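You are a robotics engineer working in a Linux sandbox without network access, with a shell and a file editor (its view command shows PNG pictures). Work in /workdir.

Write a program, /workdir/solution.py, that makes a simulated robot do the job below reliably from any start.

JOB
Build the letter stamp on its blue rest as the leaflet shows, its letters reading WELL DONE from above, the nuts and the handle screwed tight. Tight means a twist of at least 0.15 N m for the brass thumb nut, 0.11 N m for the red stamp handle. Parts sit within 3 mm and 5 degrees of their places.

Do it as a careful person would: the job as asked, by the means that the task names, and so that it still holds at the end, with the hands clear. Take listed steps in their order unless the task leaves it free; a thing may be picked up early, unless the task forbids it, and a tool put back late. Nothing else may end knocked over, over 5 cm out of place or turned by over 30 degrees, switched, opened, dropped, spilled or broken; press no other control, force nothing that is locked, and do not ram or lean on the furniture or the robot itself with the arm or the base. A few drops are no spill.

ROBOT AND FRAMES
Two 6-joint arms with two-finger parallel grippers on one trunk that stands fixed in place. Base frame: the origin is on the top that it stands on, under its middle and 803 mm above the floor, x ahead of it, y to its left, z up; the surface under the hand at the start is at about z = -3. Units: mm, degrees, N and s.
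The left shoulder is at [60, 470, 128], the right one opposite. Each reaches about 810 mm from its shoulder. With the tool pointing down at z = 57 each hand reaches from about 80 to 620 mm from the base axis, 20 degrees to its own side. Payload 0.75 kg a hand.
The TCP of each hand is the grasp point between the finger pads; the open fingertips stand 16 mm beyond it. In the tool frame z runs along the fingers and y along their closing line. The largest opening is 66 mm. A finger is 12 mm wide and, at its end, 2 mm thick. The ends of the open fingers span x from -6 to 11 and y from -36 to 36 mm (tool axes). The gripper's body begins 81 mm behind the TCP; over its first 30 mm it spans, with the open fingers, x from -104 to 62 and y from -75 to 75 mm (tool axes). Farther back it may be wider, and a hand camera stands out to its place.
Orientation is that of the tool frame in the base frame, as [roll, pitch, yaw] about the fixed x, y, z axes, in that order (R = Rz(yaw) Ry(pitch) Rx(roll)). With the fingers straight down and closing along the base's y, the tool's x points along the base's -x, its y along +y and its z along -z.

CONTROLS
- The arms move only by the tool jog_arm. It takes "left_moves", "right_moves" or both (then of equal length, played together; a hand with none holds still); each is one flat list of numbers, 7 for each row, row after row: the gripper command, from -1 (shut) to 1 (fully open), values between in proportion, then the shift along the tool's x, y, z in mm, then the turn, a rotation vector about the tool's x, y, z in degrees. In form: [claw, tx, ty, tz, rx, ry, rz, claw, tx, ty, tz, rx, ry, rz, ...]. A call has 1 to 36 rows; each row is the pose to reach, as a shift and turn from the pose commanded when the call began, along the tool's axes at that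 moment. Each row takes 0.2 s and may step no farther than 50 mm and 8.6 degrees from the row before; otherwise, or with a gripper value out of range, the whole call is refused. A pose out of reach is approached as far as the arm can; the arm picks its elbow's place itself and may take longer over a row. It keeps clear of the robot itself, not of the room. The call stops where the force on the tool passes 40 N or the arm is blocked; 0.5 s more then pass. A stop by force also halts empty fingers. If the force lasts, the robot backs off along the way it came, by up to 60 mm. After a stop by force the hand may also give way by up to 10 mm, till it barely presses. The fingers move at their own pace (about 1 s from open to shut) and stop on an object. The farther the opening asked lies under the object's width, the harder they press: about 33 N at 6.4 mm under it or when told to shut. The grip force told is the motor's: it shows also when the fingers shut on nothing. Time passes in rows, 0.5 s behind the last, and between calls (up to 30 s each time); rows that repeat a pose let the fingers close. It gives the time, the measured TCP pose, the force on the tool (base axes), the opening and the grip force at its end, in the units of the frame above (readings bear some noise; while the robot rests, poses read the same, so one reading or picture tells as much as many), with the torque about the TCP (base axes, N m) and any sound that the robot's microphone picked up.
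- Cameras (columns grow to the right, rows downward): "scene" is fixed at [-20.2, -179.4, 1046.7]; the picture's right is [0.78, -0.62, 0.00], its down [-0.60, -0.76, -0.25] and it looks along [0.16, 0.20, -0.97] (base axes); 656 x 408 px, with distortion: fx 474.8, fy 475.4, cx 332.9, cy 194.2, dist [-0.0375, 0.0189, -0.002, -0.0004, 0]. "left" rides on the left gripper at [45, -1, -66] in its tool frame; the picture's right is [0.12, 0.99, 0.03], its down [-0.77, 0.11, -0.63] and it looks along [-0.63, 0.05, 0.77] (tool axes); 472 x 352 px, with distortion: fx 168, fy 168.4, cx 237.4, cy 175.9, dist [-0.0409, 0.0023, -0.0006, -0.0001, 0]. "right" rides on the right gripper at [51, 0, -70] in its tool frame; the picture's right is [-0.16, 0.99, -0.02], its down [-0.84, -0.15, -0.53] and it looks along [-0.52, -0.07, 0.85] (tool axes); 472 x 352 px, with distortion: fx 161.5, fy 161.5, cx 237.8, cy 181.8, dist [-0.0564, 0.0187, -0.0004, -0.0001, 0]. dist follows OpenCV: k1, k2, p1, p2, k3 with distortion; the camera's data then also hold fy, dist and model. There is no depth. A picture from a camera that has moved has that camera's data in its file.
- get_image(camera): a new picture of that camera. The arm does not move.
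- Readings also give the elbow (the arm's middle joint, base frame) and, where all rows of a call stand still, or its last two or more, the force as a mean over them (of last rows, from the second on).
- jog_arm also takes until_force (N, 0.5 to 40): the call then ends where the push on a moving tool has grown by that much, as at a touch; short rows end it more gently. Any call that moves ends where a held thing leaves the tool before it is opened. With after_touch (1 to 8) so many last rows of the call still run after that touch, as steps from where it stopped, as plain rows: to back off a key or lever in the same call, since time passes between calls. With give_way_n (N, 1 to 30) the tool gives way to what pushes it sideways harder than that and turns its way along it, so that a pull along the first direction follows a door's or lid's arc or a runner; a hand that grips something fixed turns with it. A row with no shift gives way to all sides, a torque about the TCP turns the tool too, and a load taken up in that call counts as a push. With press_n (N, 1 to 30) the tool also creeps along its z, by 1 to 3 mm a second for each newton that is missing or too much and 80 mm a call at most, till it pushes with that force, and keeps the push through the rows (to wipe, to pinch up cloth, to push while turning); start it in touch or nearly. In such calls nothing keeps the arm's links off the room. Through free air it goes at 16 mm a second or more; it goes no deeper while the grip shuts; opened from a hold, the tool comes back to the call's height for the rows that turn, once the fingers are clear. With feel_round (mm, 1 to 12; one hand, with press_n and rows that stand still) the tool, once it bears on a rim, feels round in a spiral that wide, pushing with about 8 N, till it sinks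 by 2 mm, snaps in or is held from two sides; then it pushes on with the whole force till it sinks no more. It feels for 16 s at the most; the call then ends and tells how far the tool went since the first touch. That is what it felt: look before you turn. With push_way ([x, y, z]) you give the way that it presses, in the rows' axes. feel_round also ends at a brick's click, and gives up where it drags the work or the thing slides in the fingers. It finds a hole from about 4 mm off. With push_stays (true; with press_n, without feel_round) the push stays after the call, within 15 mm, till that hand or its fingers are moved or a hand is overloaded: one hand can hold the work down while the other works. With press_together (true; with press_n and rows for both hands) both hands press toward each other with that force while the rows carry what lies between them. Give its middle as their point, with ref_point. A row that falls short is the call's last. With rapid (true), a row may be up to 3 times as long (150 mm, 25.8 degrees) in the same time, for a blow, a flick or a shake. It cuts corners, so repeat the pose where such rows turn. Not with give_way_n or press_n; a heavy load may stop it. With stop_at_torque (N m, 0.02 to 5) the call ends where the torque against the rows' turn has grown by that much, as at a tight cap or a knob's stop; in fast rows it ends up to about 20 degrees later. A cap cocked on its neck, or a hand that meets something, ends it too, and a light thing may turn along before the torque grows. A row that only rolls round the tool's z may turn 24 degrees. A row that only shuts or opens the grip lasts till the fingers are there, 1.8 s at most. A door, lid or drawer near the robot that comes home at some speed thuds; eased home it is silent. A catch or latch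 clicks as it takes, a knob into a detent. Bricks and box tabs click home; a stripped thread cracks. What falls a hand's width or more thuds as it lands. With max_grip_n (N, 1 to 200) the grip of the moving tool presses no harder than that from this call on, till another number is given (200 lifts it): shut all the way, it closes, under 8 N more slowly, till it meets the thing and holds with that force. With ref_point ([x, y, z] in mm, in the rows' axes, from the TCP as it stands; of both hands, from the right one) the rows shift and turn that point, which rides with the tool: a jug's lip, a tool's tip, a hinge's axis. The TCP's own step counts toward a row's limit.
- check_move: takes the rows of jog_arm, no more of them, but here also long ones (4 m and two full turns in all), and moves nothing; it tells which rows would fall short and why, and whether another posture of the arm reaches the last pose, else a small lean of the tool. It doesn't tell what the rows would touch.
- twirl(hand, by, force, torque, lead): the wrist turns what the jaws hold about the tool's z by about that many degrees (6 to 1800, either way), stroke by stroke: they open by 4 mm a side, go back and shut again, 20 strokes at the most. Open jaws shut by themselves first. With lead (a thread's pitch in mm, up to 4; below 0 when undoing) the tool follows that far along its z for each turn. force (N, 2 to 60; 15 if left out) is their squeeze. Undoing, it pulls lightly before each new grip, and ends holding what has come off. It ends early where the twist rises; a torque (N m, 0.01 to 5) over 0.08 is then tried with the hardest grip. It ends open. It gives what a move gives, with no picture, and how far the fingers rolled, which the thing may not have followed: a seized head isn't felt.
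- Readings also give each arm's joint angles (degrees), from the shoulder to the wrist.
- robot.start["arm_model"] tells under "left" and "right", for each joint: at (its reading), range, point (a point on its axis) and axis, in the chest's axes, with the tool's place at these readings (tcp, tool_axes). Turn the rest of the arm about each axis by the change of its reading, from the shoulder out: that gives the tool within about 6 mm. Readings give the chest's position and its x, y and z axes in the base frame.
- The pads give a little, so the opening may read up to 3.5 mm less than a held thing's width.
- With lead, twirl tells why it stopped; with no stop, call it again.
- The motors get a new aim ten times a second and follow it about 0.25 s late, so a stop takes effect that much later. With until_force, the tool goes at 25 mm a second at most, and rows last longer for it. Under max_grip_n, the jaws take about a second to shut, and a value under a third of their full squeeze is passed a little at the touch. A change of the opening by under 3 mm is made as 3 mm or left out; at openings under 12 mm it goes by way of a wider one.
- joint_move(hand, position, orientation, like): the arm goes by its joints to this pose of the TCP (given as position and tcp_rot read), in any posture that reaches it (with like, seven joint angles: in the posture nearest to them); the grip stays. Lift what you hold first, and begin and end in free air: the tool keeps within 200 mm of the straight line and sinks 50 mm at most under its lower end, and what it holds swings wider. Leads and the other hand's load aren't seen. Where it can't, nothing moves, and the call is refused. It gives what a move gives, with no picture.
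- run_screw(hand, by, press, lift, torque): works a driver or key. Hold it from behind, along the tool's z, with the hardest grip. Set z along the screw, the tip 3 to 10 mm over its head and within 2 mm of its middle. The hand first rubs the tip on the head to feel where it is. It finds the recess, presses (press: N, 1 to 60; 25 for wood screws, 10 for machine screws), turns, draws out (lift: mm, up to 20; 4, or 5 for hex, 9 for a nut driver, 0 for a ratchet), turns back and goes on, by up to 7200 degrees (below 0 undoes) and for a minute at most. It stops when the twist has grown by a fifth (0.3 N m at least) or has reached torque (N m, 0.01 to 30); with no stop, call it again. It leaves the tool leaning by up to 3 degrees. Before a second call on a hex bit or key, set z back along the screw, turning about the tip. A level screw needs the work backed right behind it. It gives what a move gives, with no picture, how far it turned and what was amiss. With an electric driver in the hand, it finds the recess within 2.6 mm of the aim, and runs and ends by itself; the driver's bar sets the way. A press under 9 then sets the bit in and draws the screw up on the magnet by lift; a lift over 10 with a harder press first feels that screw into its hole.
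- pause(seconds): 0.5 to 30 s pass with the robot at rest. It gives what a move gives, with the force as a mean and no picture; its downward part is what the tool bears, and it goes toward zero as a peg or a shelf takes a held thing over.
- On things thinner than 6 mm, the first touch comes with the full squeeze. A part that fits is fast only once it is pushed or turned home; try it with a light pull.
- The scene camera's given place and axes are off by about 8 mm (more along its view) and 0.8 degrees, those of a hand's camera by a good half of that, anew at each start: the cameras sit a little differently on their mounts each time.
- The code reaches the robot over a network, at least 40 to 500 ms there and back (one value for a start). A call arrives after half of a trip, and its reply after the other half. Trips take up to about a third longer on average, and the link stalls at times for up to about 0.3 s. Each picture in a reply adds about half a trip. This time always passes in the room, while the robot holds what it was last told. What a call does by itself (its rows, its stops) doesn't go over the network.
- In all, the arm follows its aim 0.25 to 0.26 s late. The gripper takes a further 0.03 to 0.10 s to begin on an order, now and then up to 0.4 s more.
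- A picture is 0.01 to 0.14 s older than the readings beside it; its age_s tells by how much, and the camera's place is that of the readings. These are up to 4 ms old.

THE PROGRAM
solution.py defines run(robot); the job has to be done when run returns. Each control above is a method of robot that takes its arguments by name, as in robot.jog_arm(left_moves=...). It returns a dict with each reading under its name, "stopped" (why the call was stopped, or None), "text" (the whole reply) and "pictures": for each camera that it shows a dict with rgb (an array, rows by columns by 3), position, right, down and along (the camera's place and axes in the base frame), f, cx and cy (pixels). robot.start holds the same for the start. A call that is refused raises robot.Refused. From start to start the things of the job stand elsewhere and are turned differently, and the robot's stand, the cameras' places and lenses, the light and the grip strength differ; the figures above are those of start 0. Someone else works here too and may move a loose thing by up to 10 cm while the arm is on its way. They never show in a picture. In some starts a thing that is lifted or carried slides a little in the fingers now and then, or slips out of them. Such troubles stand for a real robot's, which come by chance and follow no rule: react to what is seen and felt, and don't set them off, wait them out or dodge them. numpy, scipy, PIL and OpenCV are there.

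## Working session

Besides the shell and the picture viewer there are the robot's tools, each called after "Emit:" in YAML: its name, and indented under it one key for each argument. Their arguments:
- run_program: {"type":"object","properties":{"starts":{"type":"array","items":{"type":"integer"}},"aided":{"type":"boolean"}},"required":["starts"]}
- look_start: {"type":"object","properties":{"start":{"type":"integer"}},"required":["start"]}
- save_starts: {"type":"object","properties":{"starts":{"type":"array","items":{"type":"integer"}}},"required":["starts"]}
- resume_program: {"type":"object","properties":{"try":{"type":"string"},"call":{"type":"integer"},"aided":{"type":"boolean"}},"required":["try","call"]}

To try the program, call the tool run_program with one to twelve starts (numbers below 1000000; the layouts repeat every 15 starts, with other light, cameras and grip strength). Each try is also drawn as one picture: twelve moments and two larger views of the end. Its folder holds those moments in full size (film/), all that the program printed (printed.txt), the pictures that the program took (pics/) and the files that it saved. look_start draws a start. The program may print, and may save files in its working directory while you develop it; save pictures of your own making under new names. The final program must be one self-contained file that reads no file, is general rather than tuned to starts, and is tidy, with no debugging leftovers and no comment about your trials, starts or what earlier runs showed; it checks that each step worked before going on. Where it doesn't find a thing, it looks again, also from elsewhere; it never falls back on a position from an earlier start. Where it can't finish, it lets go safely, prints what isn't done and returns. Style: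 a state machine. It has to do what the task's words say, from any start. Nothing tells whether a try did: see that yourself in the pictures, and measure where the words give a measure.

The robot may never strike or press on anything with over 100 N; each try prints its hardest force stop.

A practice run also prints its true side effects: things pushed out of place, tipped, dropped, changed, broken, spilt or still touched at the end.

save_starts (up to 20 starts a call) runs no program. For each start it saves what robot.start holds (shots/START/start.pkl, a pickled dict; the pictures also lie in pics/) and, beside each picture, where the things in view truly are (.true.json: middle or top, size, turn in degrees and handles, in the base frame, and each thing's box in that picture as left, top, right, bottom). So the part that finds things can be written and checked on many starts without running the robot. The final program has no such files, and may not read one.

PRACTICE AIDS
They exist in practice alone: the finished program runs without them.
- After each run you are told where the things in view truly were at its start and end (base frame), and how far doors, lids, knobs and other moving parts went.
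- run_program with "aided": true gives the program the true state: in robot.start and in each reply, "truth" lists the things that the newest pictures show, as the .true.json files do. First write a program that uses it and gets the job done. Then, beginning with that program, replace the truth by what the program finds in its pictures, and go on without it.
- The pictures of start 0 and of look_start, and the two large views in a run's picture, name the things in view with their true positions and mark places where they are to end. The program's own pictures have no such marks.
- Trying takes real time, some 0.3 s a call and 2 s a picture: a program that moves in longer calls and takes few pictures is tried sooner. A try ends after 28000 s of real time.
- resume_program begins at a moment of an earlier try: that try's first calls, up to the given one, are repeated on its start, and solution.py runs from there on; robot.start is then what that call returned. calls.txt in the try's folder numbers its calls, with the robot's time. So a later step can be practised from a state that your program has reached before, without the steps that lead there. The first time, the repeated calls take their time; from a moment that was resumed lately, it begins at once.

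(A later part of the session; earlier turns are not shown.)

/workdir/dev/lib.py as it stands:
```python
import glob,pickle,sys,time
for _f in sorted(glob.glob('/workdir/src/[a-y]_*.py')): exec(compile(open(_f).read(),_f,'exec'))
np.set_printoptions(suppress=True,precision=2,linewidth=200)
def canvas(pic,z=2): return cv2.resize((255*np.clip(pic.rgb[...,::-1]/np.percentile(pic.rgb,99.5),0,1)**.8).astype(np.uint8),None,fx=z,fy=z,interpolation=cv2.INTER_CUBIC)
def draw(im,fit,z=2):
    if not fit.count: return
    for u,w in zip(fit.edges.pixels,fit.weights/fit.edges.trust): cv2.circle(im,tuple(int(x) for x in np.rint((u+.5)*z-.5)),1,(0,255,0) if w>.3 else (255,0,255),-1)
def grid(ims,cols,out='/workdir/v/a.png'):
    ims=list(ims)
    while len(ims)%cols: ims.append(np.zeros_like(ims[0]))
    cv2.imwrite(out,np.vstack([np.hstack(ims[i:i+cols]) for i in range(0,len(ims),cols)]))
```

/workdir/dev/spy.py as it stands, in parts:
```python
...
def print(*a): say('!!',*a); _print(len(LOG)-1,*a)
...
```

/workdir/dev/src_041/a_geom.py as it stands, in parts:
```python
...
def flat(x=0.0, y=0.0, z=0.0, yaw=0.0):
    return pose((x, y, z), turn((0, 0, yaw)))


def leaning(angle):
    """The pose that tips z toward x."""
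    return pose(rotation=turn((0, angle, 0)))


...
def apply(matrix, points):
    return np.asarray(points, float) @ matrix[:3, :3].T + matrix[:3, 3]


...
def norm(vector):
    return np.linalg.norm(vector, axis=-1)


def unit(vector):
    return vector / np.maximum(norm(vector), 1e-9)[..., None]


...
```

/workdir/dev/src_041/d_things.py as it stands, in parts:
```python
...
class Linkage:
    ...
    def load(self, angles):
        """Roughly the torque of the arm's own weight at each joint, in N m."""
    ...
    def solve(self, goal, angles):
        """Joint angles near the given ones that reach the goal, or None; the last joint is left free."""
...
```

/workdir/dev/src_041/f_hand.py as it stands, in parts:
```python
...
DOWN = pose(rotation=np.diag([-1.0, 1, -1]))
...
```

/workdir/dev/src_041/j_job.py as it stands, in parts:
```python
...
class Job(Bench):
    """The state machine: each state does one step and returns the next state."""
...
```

View /workdir/runs/041_start60/film.png

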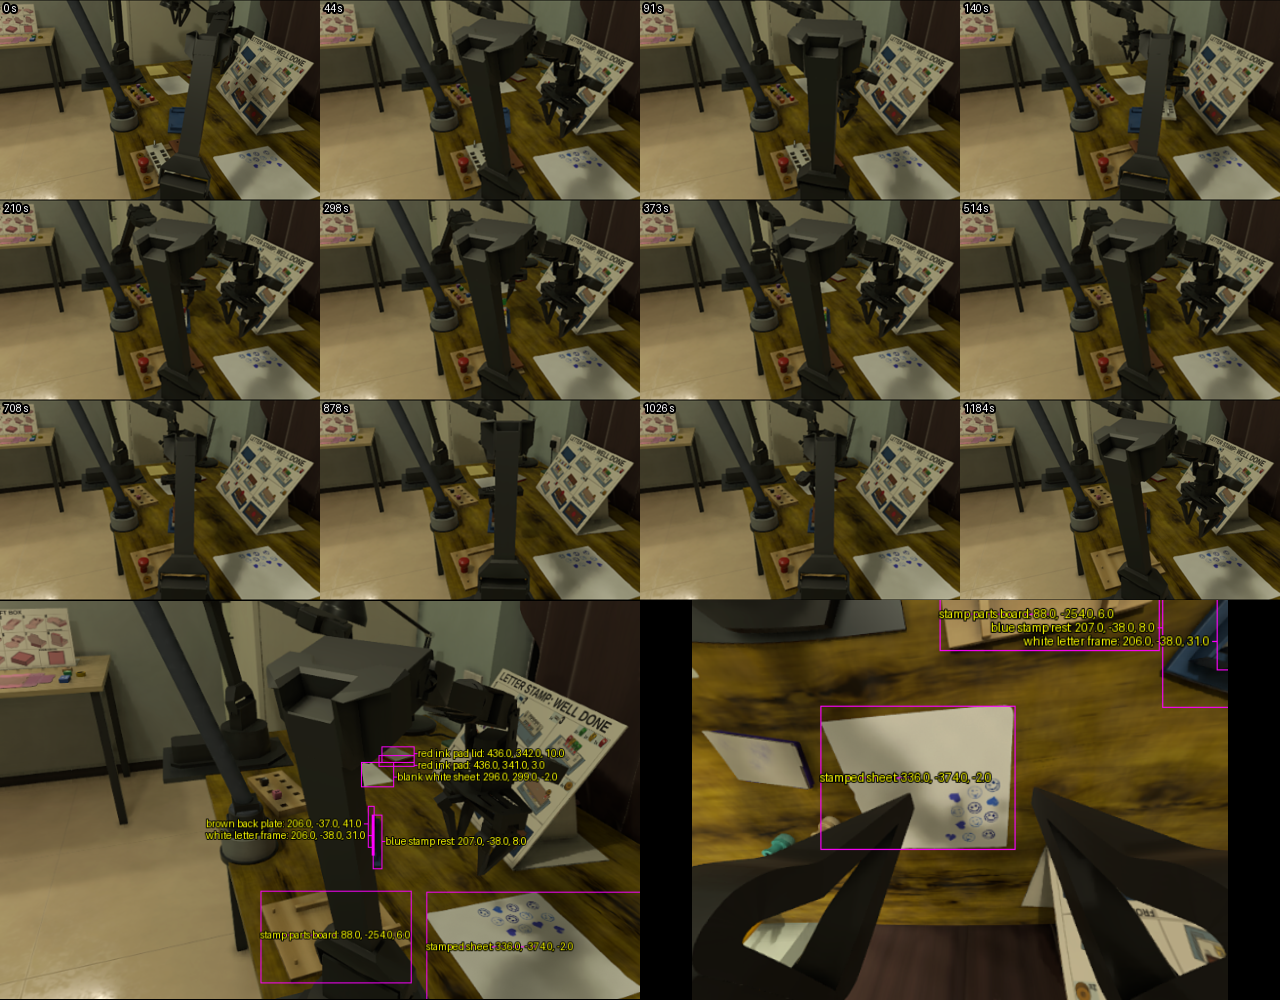

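Emit:
run_program:
  starts: [65,67,68,69,70,72,73,74]
  aided: true

```text
start 65: the program ran to its end; ended at 1128 s after 531 calls; force stops 1, the hardest at 46 N; side effects: word frame is still touched; word back is still touched; word nut is still touched; picture: runs/042_start65/film.png
truly, at the start (base frame, mm): blue stamp rest middle [157.0, -57.0, 8.0], turned -99.0 degrees; white letter frame middle [74.0, -257.0, 34.0], turned 90.0 degrees; red letter block middle [95.0, 230.0, 19.0], turned 89.0 degrees; yellow letter block middle [89.0, 110.0, 19.0], turned -9.0 degrees; green letter block middle [39.0, 113.0, 19.0], turned 87.0 degrees; green letter block middle [91.0, 150.0, 19.0], turned -88.0 degrees; blue letter block middle [43.0, 193.0, 19.0], turned -9.0 degrees; orange letter block middle [48.0, 273.0, 19.0], turned 175.0 degrees; purple letter block middle [93.0, 190.0, 19.0], turned 0.0 degrees; yellow letter block middle [98.0, 270.0, 19.0], turned 177.0 degrees; brown back plate middle [156.0, -267.0, 23.0], turned 100.0 degrees; brass thumb nut middle [-2.0, -199.0, 11.0], turned -157.0 degrees; brass thumb nut middle [-1.0, -319.0, 11.0], turned -112.0 degrees; red stamp handle middle [-2.0, -259.0, 27.0], turned -37.0 degrees; letter stamp leaflet middle [488.0, -52.0, 123.0], turned -84.0 degrees; blank white sheet middle [308.0, 299.0, -3.0], its own corners [[228.0, 399.0, -1.0], [240.0, 190.0, 0.0], [387.0, 198.0, -3.0], [376.0, 408.0, -3.0]], 100% lying open
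truly, at the end (base frame, mm): blue stamp rest middle [149.0, 23.0, 8.0], turned -95.0 degrees; white letter frame middle [101.0, -35.0, 54.0], turned 152.0 degrees; red letter block middle [80.0, -4.0, 48.0], turned -28.0 degrees; yellow letter block middle [118.0, -65.0, 39.0], turned -28.0 degrees; green letter block middle [134.0, -35.0, 36.0], turned -28.0 degrees; green letter block middle [116.0, -24.0, 40.0], turned -28.0 degrees; blue letter block middle [64.0, -35.0, 50.0], turned -28.0 degrees; orange letter block middle [82.0, -44.0, 46.0], turned -28.0 degrees; purple letter block middle [100.0, -54.0, 43.0], turned -28.0 degrees; yellow letter block middle [98.0, -14.0, 44.0], turned -28.0 degrees; brown back plate middle [102.0, -35.0, 65.0], turned 152.0 degrees; brass thumb nut middle [156.0, -63.0, 61.0], turned 8.0 degrees; brass thumb nut middle [52.0, -7.0, 82.0], turned 164.0 degrees; red stamp handle middle [-2.0, -260.0, 27.0], turned -36.0 degrees; blank white sheet middle [308.0, 299.0, -3.0], its own corners [[228.0, 399.0, -1.0], [240.0, 190.0, 0.0], [387.0, 198.0, -3.0], [376.0, 408.0, -3.0]], 100% lying open; red ink pad lid middle [436.0, 342.0, 8.0], turned to -0.0 degrees (shut 0.0, open 178.0)
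truly, parts that move: red ink pad lid turns from 0 (shut) to 178 (open) degrees: -0 at the start, -0 to -0 on the way, -0 at the end
12 rest: the rest is no longer where it stood
488 nut: it is not on its thread
515 nut: row 1 steps farther than a row can; nothing moved
518 nut: stopped in row 4 (right hand): the force on the tool passed its limit at 46 N (the readings are from after the stop); the commanded pose is now the measured one
529 nut: row 1 steps farther than a row can; nothing moved
bot))
         ~~~~~^^^^^^^^^^^^
  File "solution.py", line 1896, in begin
    else: J[0]=Job(spy); J[0].run(J[0].get_bearings)
                         ~~~~~~~~^^^^^^^^^^^^^^^^^^^
  File "solution.py", line 1409, in run
    state = state()
  File "solution.py", line 1934, in recover
    if sum(p.troubles for p in j.parts)>=5: raise KeyboardInterrupt('too many troubles')
                                            ^^^^^^^^^^^^^^^^^^^^^^^^^^^^^^^^^^^^^^^^^^^^
KeyboardInterrupt: too many troubles

calls 530 pics 167 (1532 113) real 1705 cpu 52

start 67: the program ran to its end; ended at 1130 s after 586 calls; force stops 0; side effects: none; picture: runs/042_start67/film.png
truly, at the start (base frame, mm): blue stamp rest middle [198.0, 14.0, 2.0], turned -101.0 degrees; white letter frame middle [60.0, -261.0, 27.0], turned 88.0 degrees; red letter block middle [137.0, 302.0, 13.0], turned -176.0 degrees; yellow letter block middle [88.0, 229.0, 13.0], turned -6.0 degrees; green letter block middle [85.0, 155.0, 13.0], turned -177.0 degrees; green letter block middle [91.0, 303.0, 13.0], turned -92.0 degrees; blue letter block middle [134.0, 227.0, 13.0], turned 174.0 degrees; orange letter block middle [133.0, 190.0, 13.0], turned -2.0 degrees; purple letter block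 middle [131.0, 153.0, 13.0], turned -94.0 degrees; yellow letter block middle [136.0, 264.0, 13.0], turned -178.0 degrees; brown back plate middle [140.0, -258.0, 17.0], turned 84.0 degrees; brass thumb nut middle [10.0, -188.0, 6.0], turned 36.0 degrees; brass thumb nut middle [6.0, -286.0, 6.0], turned 53.0 degrees; red stamp handle middle [4.0, -244.0, 20.0], turned 74.0 degrees; cream stamp middle [416.0, -525.0, 11.0], turned 34.0 degrees; cream stamp cap middle [416.0, -525.0, -3.0], turned 34.0 degrees
truly, at the end (base frame, mm): blue stamp rest middle [200.0, 20.0, 2.0], turned -100.0 degrees; white letter frame middle [200.0, 21.0, 25.0], turned 80.0 degrees; red letter block middle [220.0, 46.0, 15.0], turned -100.0 degrees; yellow letter block middle [179.0, -5.0, 15.0], turned -100.0 degrees; green letter block middle [214.0, 9.0, 15.0], turned -100.0 degrees; green letter block middle [210.0, -11.0, 15.0], turned -100.0 degrees; blue letter block middle [189.0, 52.0, 15.0], turned -100.0 degrees; orange letter block middle [186.0, 33.0, 15.0], turned -100.0 degrees; purple letter block middle [182.0, 14.0, 15.0], turned -100.0 degrees; yellow letter block middle [217.0, 27.0, 15.0], turned -100.0 degrees; brown back plate middle [200.0, 22.0, 35.0], turned 81.0 degrees; brass thumb nut middle [190.0, -34.0, 42.0], turned -53.0 degrees; brass thumb nut middle [209.0, 76.0, 41.0], turned -2.0 degrees; red stamp handle middle [200.0, 22.0, 56.0], turned 27.0 degrees; stamped sheet middle [315.0, -336.0, -8.0], its own corners [[221.0, -225.0, -5.0], [208.0, -437.0, -8.0], [412.0, -448.0, -4.0], [421.0, -234.0, -8.0]], 100% lying open; blank white sheet middle [313.0, 338.0, -8.0], its own corners [[237.0, 441.0, -5.0], [242.0, 231.0, -4.0], [390.0, 235.0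, -8.0], [384.0, 445.0, -8.0]], 100% lying open
431 nut: it is not on its thread
586 The stamp is built.
calls 587 pics 171 (1450 101) real 1601 cpu 50

start 68: the program ran to its end; ended at 1342 s after 708 calls; force stops 0; side effects: none; picture: runs/042_start68/film.png
truly, at the start (base frame, mm): blue stamp rest middle [190.0, 16.0, 4.0], turned -70.0 degrees; white letter frame middle [69.0, -238.0, 28.0], turned 105.0 degrees; red letter block middle [16.0, 183.0, 14.0], turned 85.0 degrees; yellow letter block middle [75.0, 327.0, 14.0], turned -6.0 degrees; green letter block middle [72.0, 290.0, 14.0], turned 177.0 degrees; green letter block middle [62.0, 179.0, 14.0], turned -10.0 degrees; blue letter block middle [69.0, 253.0, 14.0], turned 85.0 degrees; orange letter block middle [65.0, 216.0, 14.0], turned -179.0 degrees; purple letter block middle [29.0, 331.0, 14.0], turned -2.0 degrees; yellow letter block middle [23.0, 257.0, 14.0], turned -9.0 degrees; brown back plate middle [141.0, -213.0, 18.0], turned 107.0 degrees; brass thumb nut middle [-3.0, -200.0, 7.0], turned 52.0 degrees; brass thumb nut middle [36.0, -317.0, 7.0], turned -167.0 degrees; red stamp handle middle [12.0, -254.0, 21.0], turned -16.0 degrees; letter stamp leaflet middle [501.0, -6.0, 124.0], turned -88.0 degrees; desk lamp middle [471.0, 595.0, 221.0], turned -89.0 degrees
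truly, at the end (base frame, mm): blue stamp rest middle [190.0, 16.0, 4.0], turned -71.0 degrees; white letter frame middle [190.0, 16.0, 27.0], turned 109.0 degrees; red letter block middle [195.0, 48.0, 17.0], turned -71.0 degrees; brown back plate middle [189.0, 16.0, 37.0], turned 109.0 degrees; brass thumb nut middle [172.0, 69.0, 42.0], turned -126.0 degrees; brass thumb nut middle [52.0, -299.0, 12.0], turned 72.0 degrees; red stamp handle middle [12.0, -254.0, 21.0], turned -16.0 degrees; stamped sheet middle [316.0, -332.0, -6.0], its own corners [[218.0, -226.0, -4.0], [213.0, -438.0, -6.0], [418.0, -440.0, -3.0], [417.0, -225.0, -6.0]], 100% lying open; blank white sheet middle [285.0, 341.0, -6.0], its own corners [[204.0, 440.0, -4.0], [219.0, 231.0, -3.0], [366.0, 242.0, -6.0], [351.0, 451.0, -6.0]], 100% lying open; stamp parts board middle [83.0, -234.0, 2.0], turned -75.0 degrees; letter board middle [45.0, 255.0, 2.0], turned -95.0 degrees; red ink pad lid middle [473.0, 370.0, 6.0], turned to -0.0 degrees (shut 0.0, open 178.0); red ink pad middle [473.0, 369.0, -1.0], turned -85.0 degrees; pink letter block middle [19.0, 221.0, 14.0], turned -95.0 degrees; black letter block middle [26.0, 294.0, 14.0], turned -95.0 degrees; violet ink pad lid middle [282.0, -587.0, 6.0], turned to -0.0 degrees (shut 0.0, open 178.0)
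truly, parts that move: red ink pad lid turns from 0 (shut) to 178 (open) degrees: -0 at the start, -0 to -0 on the way, -0 at the end; violet ink pad lid turns from 0 (shut) to 178 (open) degrees: -0 at the start, -0 to -0 on the way, -0 at the end
518 nut: stopped in row 7 (right hand): the held thing left the tool; the commanded pose is now the measured one
577 nut: the nut is nowhere to be seen
637 nut: the nut is nowhere to be seen
649 nut: it is no longer where it lay
708 nut: the nut is nowhere to be seen
bot))
         ~~~~~^^^^^^^^^^^^
  File "solution.py", line 1896, in begin
    else: J[0]=Job(spy); J[0].run(J[0].get_bearings)
                         ~~~~~~~~^^^^^^^^^^^^^^^^^^^
  File "solution.py", line 1409, in run
    state = state()
  File "solution.py", line 1934, in recover
    if sum(p.troubles for p in j.parts)>=5: raise KeyboardInterrupt('too many troubles')
                                            ^^^^^^^^^^^^^^^^^^^^^^^^^^^^^^^^^^^^^^^^^^^^
KeyboardInterrupt: too many troubles

calls 709 pics 269 (1337 145) real 1554 cpu 70

start 69: the program ran to its end; ended at 1265 s after 611 calls; force stops 0; side effects: none; picture: runs/042_start69/film.png
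truly, at the start (base frame, mm): blue stamp rest middle [170.0, -49.0, 10.0], turned -92.0 degrees; white letter frame middle [82.0, -245.0, 35.0], turned 80.0 degrees; red letter block middle [161.0, 95.0, 20.0], turned 178.0 degrees; yellow letter block middle [111.0, 248.0, 20.0], turned 91.0 degrees; green letter block middle [159.0, 248.0, 20.0], turned 91.0 degrees; green letter block middle [160.0, 171.0, 20.0], turned -94.0 degrees; blue letter block middle [112.0, 171.0, 20.0], turned 84.0 degrees; orange letter block middle [160.0, 210.0, 20.0], turned -175.0 degrees; purple letter block middle [113.0, 94.0, 20.0], turned 91.0 degrees; yellow letter block middle [160.0, 133.0, 20.0], turned 6.0 degrees; brown back plate middle [168.0, -261.0, 25.0], turned 78.0 degrees; brass thumb nut middle [20.0, -173.0, 13.0], turned 138.0 degrees; brass thumb nut middle [-4.0, -286.0, 13.0], turned -5.0 degrees; red stamp handle middle [8.0, -229.0, 28.0], turned -96.0 degrees; blank white sheet middle [306.0, 307.0, -1.0], its own corners [[230.0, 411.0, 2.0], [234.0, 201.0, 3.0], [382.0, 203.0, -1.0], [378.0, 413.0, -1.0]], 100% lying open; letter stamp leaflet middle [542.0, 33.0, 122.0], turned -97.0 degrees
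truly, at the end (base frame, mm): blue stamp rest middle [170.0, -49.0, 10.0], turned -92.0 degrees; white letter frame middle [170.0, -49.0, 33.0], turned 88.0 degrees; red letter block middle [188.0, -20.0, 23.0], turned -92.0 degrees; yellow letter block middle [187.0, -40.0, 23.0], turned -92.0 degrees; green letter block middle [186.0, -60.0, 23.0], turned -93.0 degrees; green letter block middle [185.0, -80.0, 23.0], turned -93.0 degrees; blue letter block middle [155.0, -19.0, 23.0], turned -92.0 degrees; orange letter block middle [154.0, -38.0, 23.0], turned 88.0 degrees; purple letter block middle [154.0, -58.0, 23.0], turned 88.0 degrees; yellow letter block middle [153.0, -79.0, 23.0], turned -92.0 degrees; brown back plate middle [170.0, -49.0, 44.0], turned 87.0 degrees; brass thumb nut middle [168.0, -107.0, 51.0], turned -67.0 degrees; brass thumb nut middle [173.0, 8.0, 50.0], turned -158.0 degrees; red stamp handle middle [170.0, -48.0, 65.0], turned 164.0 degrees; blank white sheet middle [306.0, 307.0, -1.0], its own corners [[230.0, 411.0, 2.0], [234.0, 201.0, 3.0], [382.0, 203.0, -1.0], [378.0, 413.0, -1.0]], 100% lying open; stamped sheet middle [299.0, -366.0, -1.0], its own corners [[207.0, -255.0, 2.0], [191.0, -467.0, -1.0], [395.0, -480.0, 3.0], [407.0, -266.0, -1.0]], 100% lying open
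truly, parts that move: red ink pad lid turns from 0 (shut) to 178 (open) degrees: -0 at the start, -0 to -0 on the way, -0 at the end
611 The stamp is built.
calls 612 pics 175 (1592 122) real 1766 cpu 50

start 70: the program ran to its end; ended at 1144 s after 579 calls; force stops 0; side effects: none; picture: runs/042_start70/film.png
truly, at the start (base frame, mm): blue stamp rest middle [144.0, -52.0, 2.0], turned -93.0 degrees; white letter frame middle [67.0, -244.0, 27.0], turned 89.0 degrees; red letter block middle [123.0, 171.0, 12.0], turned 9.0 degrees; yellow letter block middle [61.0, 279.0, 12.0], turned 1.0 degrees; green letter block middle [127.0, 133.0, 12.0], turned 97.0 degrees; green letter block middle [118.0, 209.0, 12.0], turned -170.0 degrees; blue letter block middle [113.0, 247.0, 12.0], turned 97.0 degrees; orange letter block middle [80.0, 127.0, 12.0], turned 97.0 degrees; purple letter block middle [108.0, 285.0, 12.0], turned 5.0 degrees; yellow letter block middle [70.0, 203.0, 12.0], turned 12.0 degrees; brown back plate middle [169.0, -259.0, 16.0], turned 101.0 degrees; brass thumb nut middle [11.0, -186.0, 5.0], turned -157.0 degrees; brass thumb nut middle [-1.0, -313.0, 5.0], turned 23.0 degrees; red stamp handle middle [-3.0, -255.0, 20.0], turned 167.0 degrees; cream stamp middle [403.0, -577.0, 10.0], turned 79.0 degrees; cream stamp cap middle [403.0, -577.0, -4.0], turned 79.0 degrees
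truly, at the end (base frame, mm): blue stamp rest middle [144.0, -52.0, 2.0], turned -93.0 degrees; white letter frame middle [144.0, -52.0, 25.0], turned 87.0 degrees; red letter block middle [162.0, -23.0, 15.0], turned -93.0 degrees; yellow letter block middle [161.0, -43.0, 15.0], turned -94.0 degrees; green letter block middle [159.0, -82.0, 15.0], turned -93.0 degrees; green letter block middle [160.0, -62.0, 15.0], turned -93.0 degrees; blue letter block middle [130.0, -21.0, 15.0], turned -93.0 degrees; orange letter block middle [128.0, -41.0, 15.0], turned 85.0 degrees; purple letter block middle [127.0, -61.0, 15.0], turned -93.0 degrees; yellow letter block middle [126.0, -81.0, 15.0], turned -93.0 degrees; brown back plate middle [143.0, -51.0, 35.0], turned 87.0 degrees; brass thumb nut middle [141.0, -109.0, 42.0], turned -176.0 degrees; brass thumb nut middle [147.0, 6.0, 42.0], turned 40.0 degrees; red stamp handle middle [143.0, -51.0, 57.0], turned 30.0 degrees; blank white sheet middle [307.0, 286.0, -9.0], its own corners [[226.0, 386.0, -6.0], [240.0, 176.0, -5.0], [387.0, 186.0, -9.0], [374.0, 395.0, -9.0]], 100% lying open; stamped sheet middle [331.0, -387.0, -9.0], its own corners [[234.0, -280.0, -6.0], [228.0, -493.0, -9.0], [433.0, -497.0, -5.0], [434.0, -282.0, -9.0]], 100% lying open
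truly, parts that move: red ink pad lid turns from 0 (shut) to 178 (open) degrees: -0 at the start, -0 to -0 on the way, -0 at the end
579 The stamp is built.
calls 580 pics 165 (1526 102) real 1678 cpu 50

start 72: the program ran to its end; ended at 436 s after 194 calls; force stops 0; side effects: word letter is still touched; picture: runs/042_start72/film.png
truly, at the start (base frame, mm): blue stamp rest middle [195.0, -54.0, 10.0], turned -98.0 degrees; white letter frame middle [64.0, -262.0, 35.0], turned 104.0 degrees; red letter block middle [129.0, 203.0, 21.0], turned -80.0 degrees; yellow letter block middle [76.0, 276.0, 21.0], turned 95.0 degrees; green letter block middle [131.0, 165.0, 21.0], turned 94.0 degrees; green letter block middle [86.0, 124.0, 21.0], turned 10.0 degrees; blue letter block middle [126.0, 241.0, 21.0], turned 100.0 degrees; orange letter block middle [124.0, 279.0, 21.0], turned 94.0 degrees; purple letter block middle [81.0, 200.0, 21.0], turned 97.0 degrees; yellow letter block middle [133.0, 127.0, 21.0], turned 9.0 degrees; brown back plate middle [143.0, -259.0, 25.0], turned 99.0 degrees; brass thumb nut middle [-5.0, -213.0, 13.0], turned 0.0 degrees; brass thumb nut middle [11.0, -327.0, 13.0], turned -51.0 degrees; red stamp handle middle [3.0, -270.0, 28.0], turned 87.0 degrees; blank white sheet middle [332.0, 292.0, 0.0], its own corners [[262.0, 399.0, 2.0], [255.0, 189.0, 3.0], [403.0, 185.0, 0.0], [410.0, 395.0, 0.0]], 100% lying open; red ink pad lid middle [509.0, 266.0, 12.0], turned to -0.0 degrees (shut 0.0, open 178.0)
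truly, at the end (base frame, mm): blue stamp rest middle [195.0, -54.0, 10.0], turned -98.0 degrees; white letter frame middle [194.0, -55.0, 33.0], turned 82.0 degrees; red letter block middle [214.0, -27.0, 23.0], turned -98.0 degrees; yellow letter block middle [212.0, -47.0, 23.0], turned -97.0 degrees; green letter block middle [209.0, -67.0, 23.0], turned -97.0 degrees; green letter block middle [296.0, 136.0, 37.0], turned -90.0 degrees; blue letter block middle [126.0, 241.0, 21.0], turned 100.0 degrees; orange letter block middle [124.0, 279.0, 21.0], turned 94.0 degrees; purple letter block middle [81.0, 200.0, 21.0], turned 97.0 degrees; yellow letter block middle [133.0, 127.0, 21.0], turned 9.0 degrees; brown back plate middle [143.0, -259.0, 25.0], turned 99.0 degrees; brass thumb nut middle [-5.0, -213.0, 13.0], turned 0.0 degrees; brass thumb nut middle [11.0, -327.0, 13.0], turned -51.0 degrees; red stamp handle middle [3.0, -270.0, 28.0], turned 87.0 degrees; stamped sheet middle [294.0, -381.0, 0.0], its own corners [[208.0, -265.0, 2.0], [181.0, -476.0, 0.0], [385.0, -499.0, 3.0], [406.0, -285.0, 0.0]], 100% lying open; blank white sheet middle [332.0, 292.0, 0.0], its own corners [[262.0, 399.0, 2.0], [255.0, 189.0, 3.0], [403.0, 185.0, 0.0], [410.0, 395.0, 0.0]], 100% lying open
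truly, parts that move: red ink pad lid turns from 0 (shut) to 178 (open) degrees: -0 at the start, -0 to -0 on the way, -0 at the end
157 letter L: a place is out of the left hand's reach
158 letter L: a place is out of the left hand's reach
175 letter L: a place is out of the left hand's reach
176 letter L: a place is out of the left hand's reach
194 letter L: a place is out of the left hand's reach
bot))
         ~~~~~^^^^^^^^^^^^
  File "solution.py", line 1896, in begin
    else: J[0]=Job(spy); J[0].run(J[0].get_bearings)
                         ~~~~~~~~^^^^^^^^^^^^^^^^^^^
  File "solution.py", line 1409, in run
    state = state()
  File "solution.py", line 1934, in recover
    if sum(p.troubles for p in j.parts)>=5: raise KeyboardInterrupt('too many troubles')
                                            ^^^^^^^^^^^^^^^^^^^^^^^^^^^^^^^^^^^^^^^^^^^^
KeyboardInterrupt: too many troubles

calls 195 pics 75 (364 52) real 440 cpu 23

start 73: the program ran to its end; ended at 423 s after 196 calls; force stops 0; side effects: word letter is still touched; picture: runs/042_start73/film.png
truly, at the start (base frame, mm): blue stamp rest middle [202.0, -59.0, 2.0], turned -103.0 degrees; white letter frame middle [58.0, -262.0, 28.0], turned 81.0 degrees; red letter block middle [146.0, 236.0, 12.0], turned -6.0 degrees; yellow letter block middle [106.0, 285.0, 12.0], turned 78.0 degrees; green letter block middle [129.0, 159.0, 12.0], turned -107.0 degrees; green letter block middle [89.0, 208.0, 12.0], turned 174.0 degrees; blue letter block middle [137.0, 197.0, 12.0], turned -19.0 degrees; orange letter block middle [72.0, 131.0, 12.0], turned 78.0 degrees; purple letter block middle [154.0, 275.0, 12.0], turned -103.0 degrees; yellow letter block middle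 [121.0, 120.0, 12.0], turned 164.0 degrees; brown back plate middle [144.0, -272.0, 17.0], turned 92.0 degrees; brass thumb nut middle [5.0, -191.0, 5.0], turned 68.0 degrees; brass thumb nut middle [-3.0, -309.0, 5.0], turned -102.0 degrees; red stamp handle middle [1.0, -250.0, 20.0], turned 171.0 degrees; letter stamp leaflet middle [512.0, -9.0, 116.0], turned -99.0 degrees; blank white sheet middle [307.0, 285.0, -9.0], its own corners [[232.0, 389.0, -7.0], [234.0, 179.0, -6.0], [382.0, 181.0, -9.0], [380.0, 391.0, -9.0]], 100% lying open
truly, at the end (base frame, mm): blue stamp rest middle [202.0, -59.0, 2.0], turned -103.0 degrees; white letter frame middle [202.0, -59.0, 26.0], turned 77.0 degrees; red letter block middle [225.0, -33.0, 15.0], turned -103.0 degrees; yellow letter block middle [221.0, -53.0, 15.0], turned -103.0 degrees; green letter block middle [299.0, 140.0, 29.0], turned -90.0 degrees; green letter block middle [216.0, -73.0, 15.0], turned -103.0 degrees; blue letter block middle [138.0, 198.0, 12.0], turned -18.0 degrees; orange letter block middle [73.0, 131.0, 12.0], turned 78.0 degrees; purple letter block middle [155.0, 275.0, 12.0], turned -102.0 degrees; yellow letter block middle [121.0, 121.0, 12.0], turned 164.0 degrees; brown back plate middle [144.0, -272.0, 17.0], turned 92.0 degrees; brass thumb nut middle [5.0, -191.0, 5.0], turned 68.0 degrees; brass thumb nut middle [-3.0, -309.0, 5.0], turned -102.0 degrees; red stamp handle middle [1.0, -250.0, 20.0], turned 171.0 degrees; blank white sheet middle [307.0, 285.0, -9.0], its own corners [[232.0, 389.0, -7.0], [234.0, 179.0, -6.0], [382.0, 181.0, -9.0], [380.0, 391.0, -9.0]], 100% lying open; stamped sheet middle [296.0, -389.0, -9.0], its own corners [[205.0, -277.0, -7.0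], [187.0, -488.0, -9.0], [391.0, -503.0, -6.0], [404.0, -289.0, -9.0]], 100% lying open
158 letter L: a place is out of the left hand's reach
159 letter L: a place is out of the left hand's reach
176 letter L: a place is out of the left hand's reach
177 letter L: a place is out of the left hand's reach
196 letter L: a place is out of the left hand's reach
bot))
         ~~~~~^^^^^^^^^^^^
  File "solution.py", line 1896, in begin
    else: J[0]=Job(spy); J[0].run(J[0].get_bearings)
                         ~~~~~~~~^^^^^^^^^^^^^^^^^^^
  File "solution.py", line 1409, in run
    state = state()
  File "solution.py", line 1934, in recover
    if sum(p.troubles for p in j.parts)>=5: raise KeyboardInterrupt('too many troubles')
                                            ^^^^^^^^^^^^^^^^^^^^^^^^^^^^^^^^^^^^^^^^^^^^
KeyboardInterrupt: too many troubles

calls 197 pics 76 (357 47) real 429 cpu 23

start 74: the program ran to its end; ended at 1117 s after 617 calls; force stops 0; side effects: none; picture: runs/042_start74/film.png
truly, at the start (base frame, mm): blue stamp rest middle [102.0, -15.0, 6.0], turned -90.0 degrees; white letter frame middle [77.0, -281.0, 31.0], turned 71.0 degrees; red letter block middle [122.0, 167.0, 16.0], turned -4.0 degrees; yellow letter block middle [72.0, 133.0, 16.0], turned -1.0 degrees; green letter block middle [84.0, 283.0, 16.0], turned -3.0 degrees; green letter block middle [131.0, 280.0, 16.0], turned -1.0 degrees; blue letter block middle [120.0, 129.0, 16.0], turned -95.0 degrees; orange letter block middle [78.0, 208.0, 16.0], turned 88.0 degrees; purple letter block middle [125.0, 204.0, 16.0], turned 86.0 degrees; yellow letter block middle [129.0, 242.0, 16.0], turned -2.0 degrees; brown back plate middle [166.0,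 -296.0, 20.0], turned 84.0 degrees; brass thumb nut middle [45.0, -195.0, 9.0], turned -94.0 degrees; brass thumb nut middle [5.0, -301.0, 9.0], turned 129.0 degrees; red stamp handle middle [25.0, -248.0, 23.0], turned -78.0 degrees; letter stamp leaflet middle [476.0, -9.0, 120.0], turned -83.0 degrees; blank white sheet middle [290.0, 305.0, -5.0], its own corners [[209.0, 405.0, -2.0], [224.0, 195.0, -1.0], [371.0, 206.0, -5.0], [356.0, 415.0, -5.0]], 100% lying open
truly, at the end (base frame, mm): blue stamp rest middle [135.0, -26.0, 6.0], turned -89.0 degrees; white letter frame middle [135.0, -26.0, 29.0], turned 91.0 degrees; red letter block middle [151.0, 4.0, 19.0], turned -90.0 degrees; yellow letter block middle [119.0, -56.0, 19.0], turned -89.0 degrees; green letter block middle [151.0, -35.0, 19.0], turned -89.0 degrees; green letter block middle [152.0, -55.0, 19.0], turned -89.0 degrees; blue letter block middle [119.0, 4.0, 19.0], turned -89.0 degrees; orange letter block middle [119.0, -16.0, 19.0], turned 90.0 degrees; purple letter block middle [119.0, -36.0, 19.0], turned 91.0 degrees; yellow letter block middle [151.0, -15.0, 19.0], turned -89.0 degrees; brown back plate middle [135.0, -25.0, 39.0], turned 91.0 degrees; brass thumb nut middle [135.0, 31.0, 45.0], turned 151.0 degrees; brass thumb nut middle [136.0, -82.0, 46.0], turned -11.0 degrees; red stamp handle middle [135.0, -25.0, 60.0], turned -87.0 degrees; blank white sheet middle [290.0, 305.0, -5.0], its own corners [[209.0, 405.0, -2.0], [224.0, 195.0, -1.0], [371.0, 206.0, -5.0], [356.0, 415.0, -5.0]], 100% lying open; stamped sheet middle [320.0, -368.0, -5.0], its own corners [[222.0, -262.0, -2.0], [218.0, -474.0, -5.0], [422.0, -476.0, -1.0], [422.0, -261.0, -5.0]], 100% lying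 open
truly, parts that move: red ink pad lid turns from 0 (shut) to 178 (open) degrees: -0 at the start, -0 to -0 on the way, -0 at the end
617 The stamp is built.
calls 618 pics 174 (1526 80) real 1672 cpu 66
```

```bash
cd /workdir; export OMP_NUM_THREADS=1; grep -n -B8 -A3 "!! letter L" runs/042_start73/say.txt | head -24 | cut -c1-150; cat > /tmp/r.py <<'E'
exec(open('/workdir/dev/rec.py').read())
L=pickle.load(open('runs/042_start73/log.pkl','rb'))
class R: start=L[0][2]
j=Job(R()); h=j.hands['left']; print(h.linkage.range.round(0).tolist(), h.linkage.points.round(0).tolist())
a0=h.angles
for lean in (0,3,6,10,15,20):
  o=[]
  for z in (30,45,60,75,90,108,130):
    best=0
    for r in range(500,760,4):
        d=unit(np.array([150,-560.])); yaw=np.degrees(np.arctan2(d[1],d[0]))
        g=flat(*(h.linkage.points[0,:2]+r*d),z,yaw)@leaning(-lean)@DOWN
        a=h.linkage.solve(g,a0)
        if a is None: break
        best=r; b=a
    o.append(best)
  print(lean,o,b.round(0))
import json
P=[]
for f in sorted(glob.glob('shots/*/start.pkl')):
    d=f[:-9]; T=[t for g in glob.glob(d+'pics/*.true.json')+glob.glob(d+'*.true.json') for t in (lambda x:x if isinstance(x,list) else x.get('things',[]))(json.load(open(g)))]
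    r=[t for t in T if 'stamp rest' in t['name']]
    if r: P.append((int(d.split('/')[1]),r[0]['centre'][:2],r[0]['yaw']))
for s,c,y in sorted(P):
    e=apply(flat(*c,0,y),(31,17,0))[:2]; w=apply(flat(*c,0,y),(-58,0,0))[:2]
    print(s,c,y,'L-slot from left %.0f'%norm(e-(60,470)),'far nut from right %.0f'%norm(w-(60,-470)))
E
python /tmp/r.py
```

```text
203-  grip yaw 0 lean 0 cramped 0
204-  go 153 l (134 156 59) err (-0.3 -1.2 0.4) 0.2 F (0 -0 1) j7 -30
205- look 154 L:100/0.66/0.9
206-  go 155 l (135 157 34) err (0.4 0.3 0.4) 0.3 F (0 -0 2) j7 -30
207- look 156 L:83/0.60/1.7 L:100/0.61/1.2
208-  claw 157 0 17.0 30.1
209-CARRY letter L t=327 s=1.030
210-  go 158 l (135 158 59) err (-0.3 0.9 -0.3) 0.2 F (1 1 -3) j7 -30
211:!! letter L: a place is out of the left hand's reach
212-RECOVER letter L t=329 s=1.030
213-CARRY letter L t=329 s=1.030
214-  go 159 l (135 159 83) err (-0.0 0.8 -0.4) 0.0 F (1 0 -3) j7 -30
215:!! letter L: a place is out of the left hand's reach
216-RECOVER letter L t=331 s=1.030
217-SET_DOWN letter L t=331 s=1.030
218-  go 160 l (306 135 49) err (0.2 0.2 -0.4) 0.2 F (1 -0 2) j7 -36
--
233-  grip yaw 0 lean 0 cramped 0
234-  go 171 l (304 135 48) err (-0.8 -0.1 -0.1) 0.4 F (0 0 2) j7 -35
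235- look 172 L:100/0.78/1.5
236-  go 173 l (305 135 24) err (-0.1 0.5 0.4) 0.2 F (1 -1 1) j7 -35
237- look 174 L:90/0.78/1.4
238-  claw 175 0 16.6 29.9
239-CARRY letter L t=370 s=1.030
[[-175.0, 175.0], [-104.0, 70.0], [2.0, 178.0], [-175.0, 175.0], [-105.0, 126.0], [-175.0, 175.0]] [[60.0, 470.0, 80.0], [60.0, 470.0, 128.0], [98.0, 440.0, 430.0], [254.0, 317.0, 454.0], [332.0, 255.0, 467.0], [331.0, 256.0, 362.0]]
0 [596, 592, 588, 584, 580, 576, 568] [ 75.  53.  23.  -0. 104.  -0.]
3 [604, 604, 600, 596, 592, 588, 580] [ 75.  55.  20.  -0. 102.  -0.]
6 [616, 612, 612, 608, 604, 596, 592] [ 75.  57.  16.  -0. 101.  -0.]
10 [632, 628, 624, 620, 616, 612, 604] [75. 54. 22. -0. 94. -0.]
15 [648, 644, 644, 640, 636, 632, 624] [75. 56. 19. -0. 90. -0.]
20 [664, 664, 660, 656, 652, 648, 640] [75. 54. 24. -0. 82. -0.]
0 [206.0, -38.0] -110.0 L-slot from left 564 far nut from right 514
1 [217.0, -26.0] -96.0 L-slot from left 555 far nut from right 528
2 [155.0, -11.0] -80.0 L-slot from left 522 far nut from right 523
3 [169.0, -11.0] -92.0 L-slot from left 528 far nut from right 529
4 [143.0, 28.0] -103.0 L-slot from left 485 far nut from right 563
5 [157.0, -57.0] -99.0 L-slot from left 571 far nut from right 482
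6 [185.0, -26.0] -104.0 L-slot from left 547 far nut from right 519
7 [198.0, 14.0] -101.0 L-slot from left 512 far nut from right 561
8 [190.0, 16.0] -70.0 L-slot from left 502 far nut from right 552
9 [170.0, -49.0] -92.0 L-slot from left 565 far nut from right 492
10 [144.0, -52.0] -93.0 L-slot from left 563 far nut from right 484
11 [161.0, -4.0] -84.0 L-slot from left 517 far nut from right 532
12 [195.0, -54.0] -98.0 L-slot from left 576 far nut from right 495
13 [202.0, -59.0] -103.0 L-slot from left 583 far nut from right 493
14 [102.0, -15.0] -90.0 L-slot from left 519 far nut from right 515
15 [206.0, -38.0] -110.0 L-slot from left 564 far nut from right 514
16 [217.0, -26.0] -96.0 L-slot from left 555 far nut from right 528
17 [155.0, -11.0] -80.0 L-slot from left 522 far nut from right 523
18 [169.0, -11.0] -92.0 L-slot from left 528 far nut from right 529
19 [143.0, 28.0] -103.0 L-slot from left 485 far nut from right 563
```

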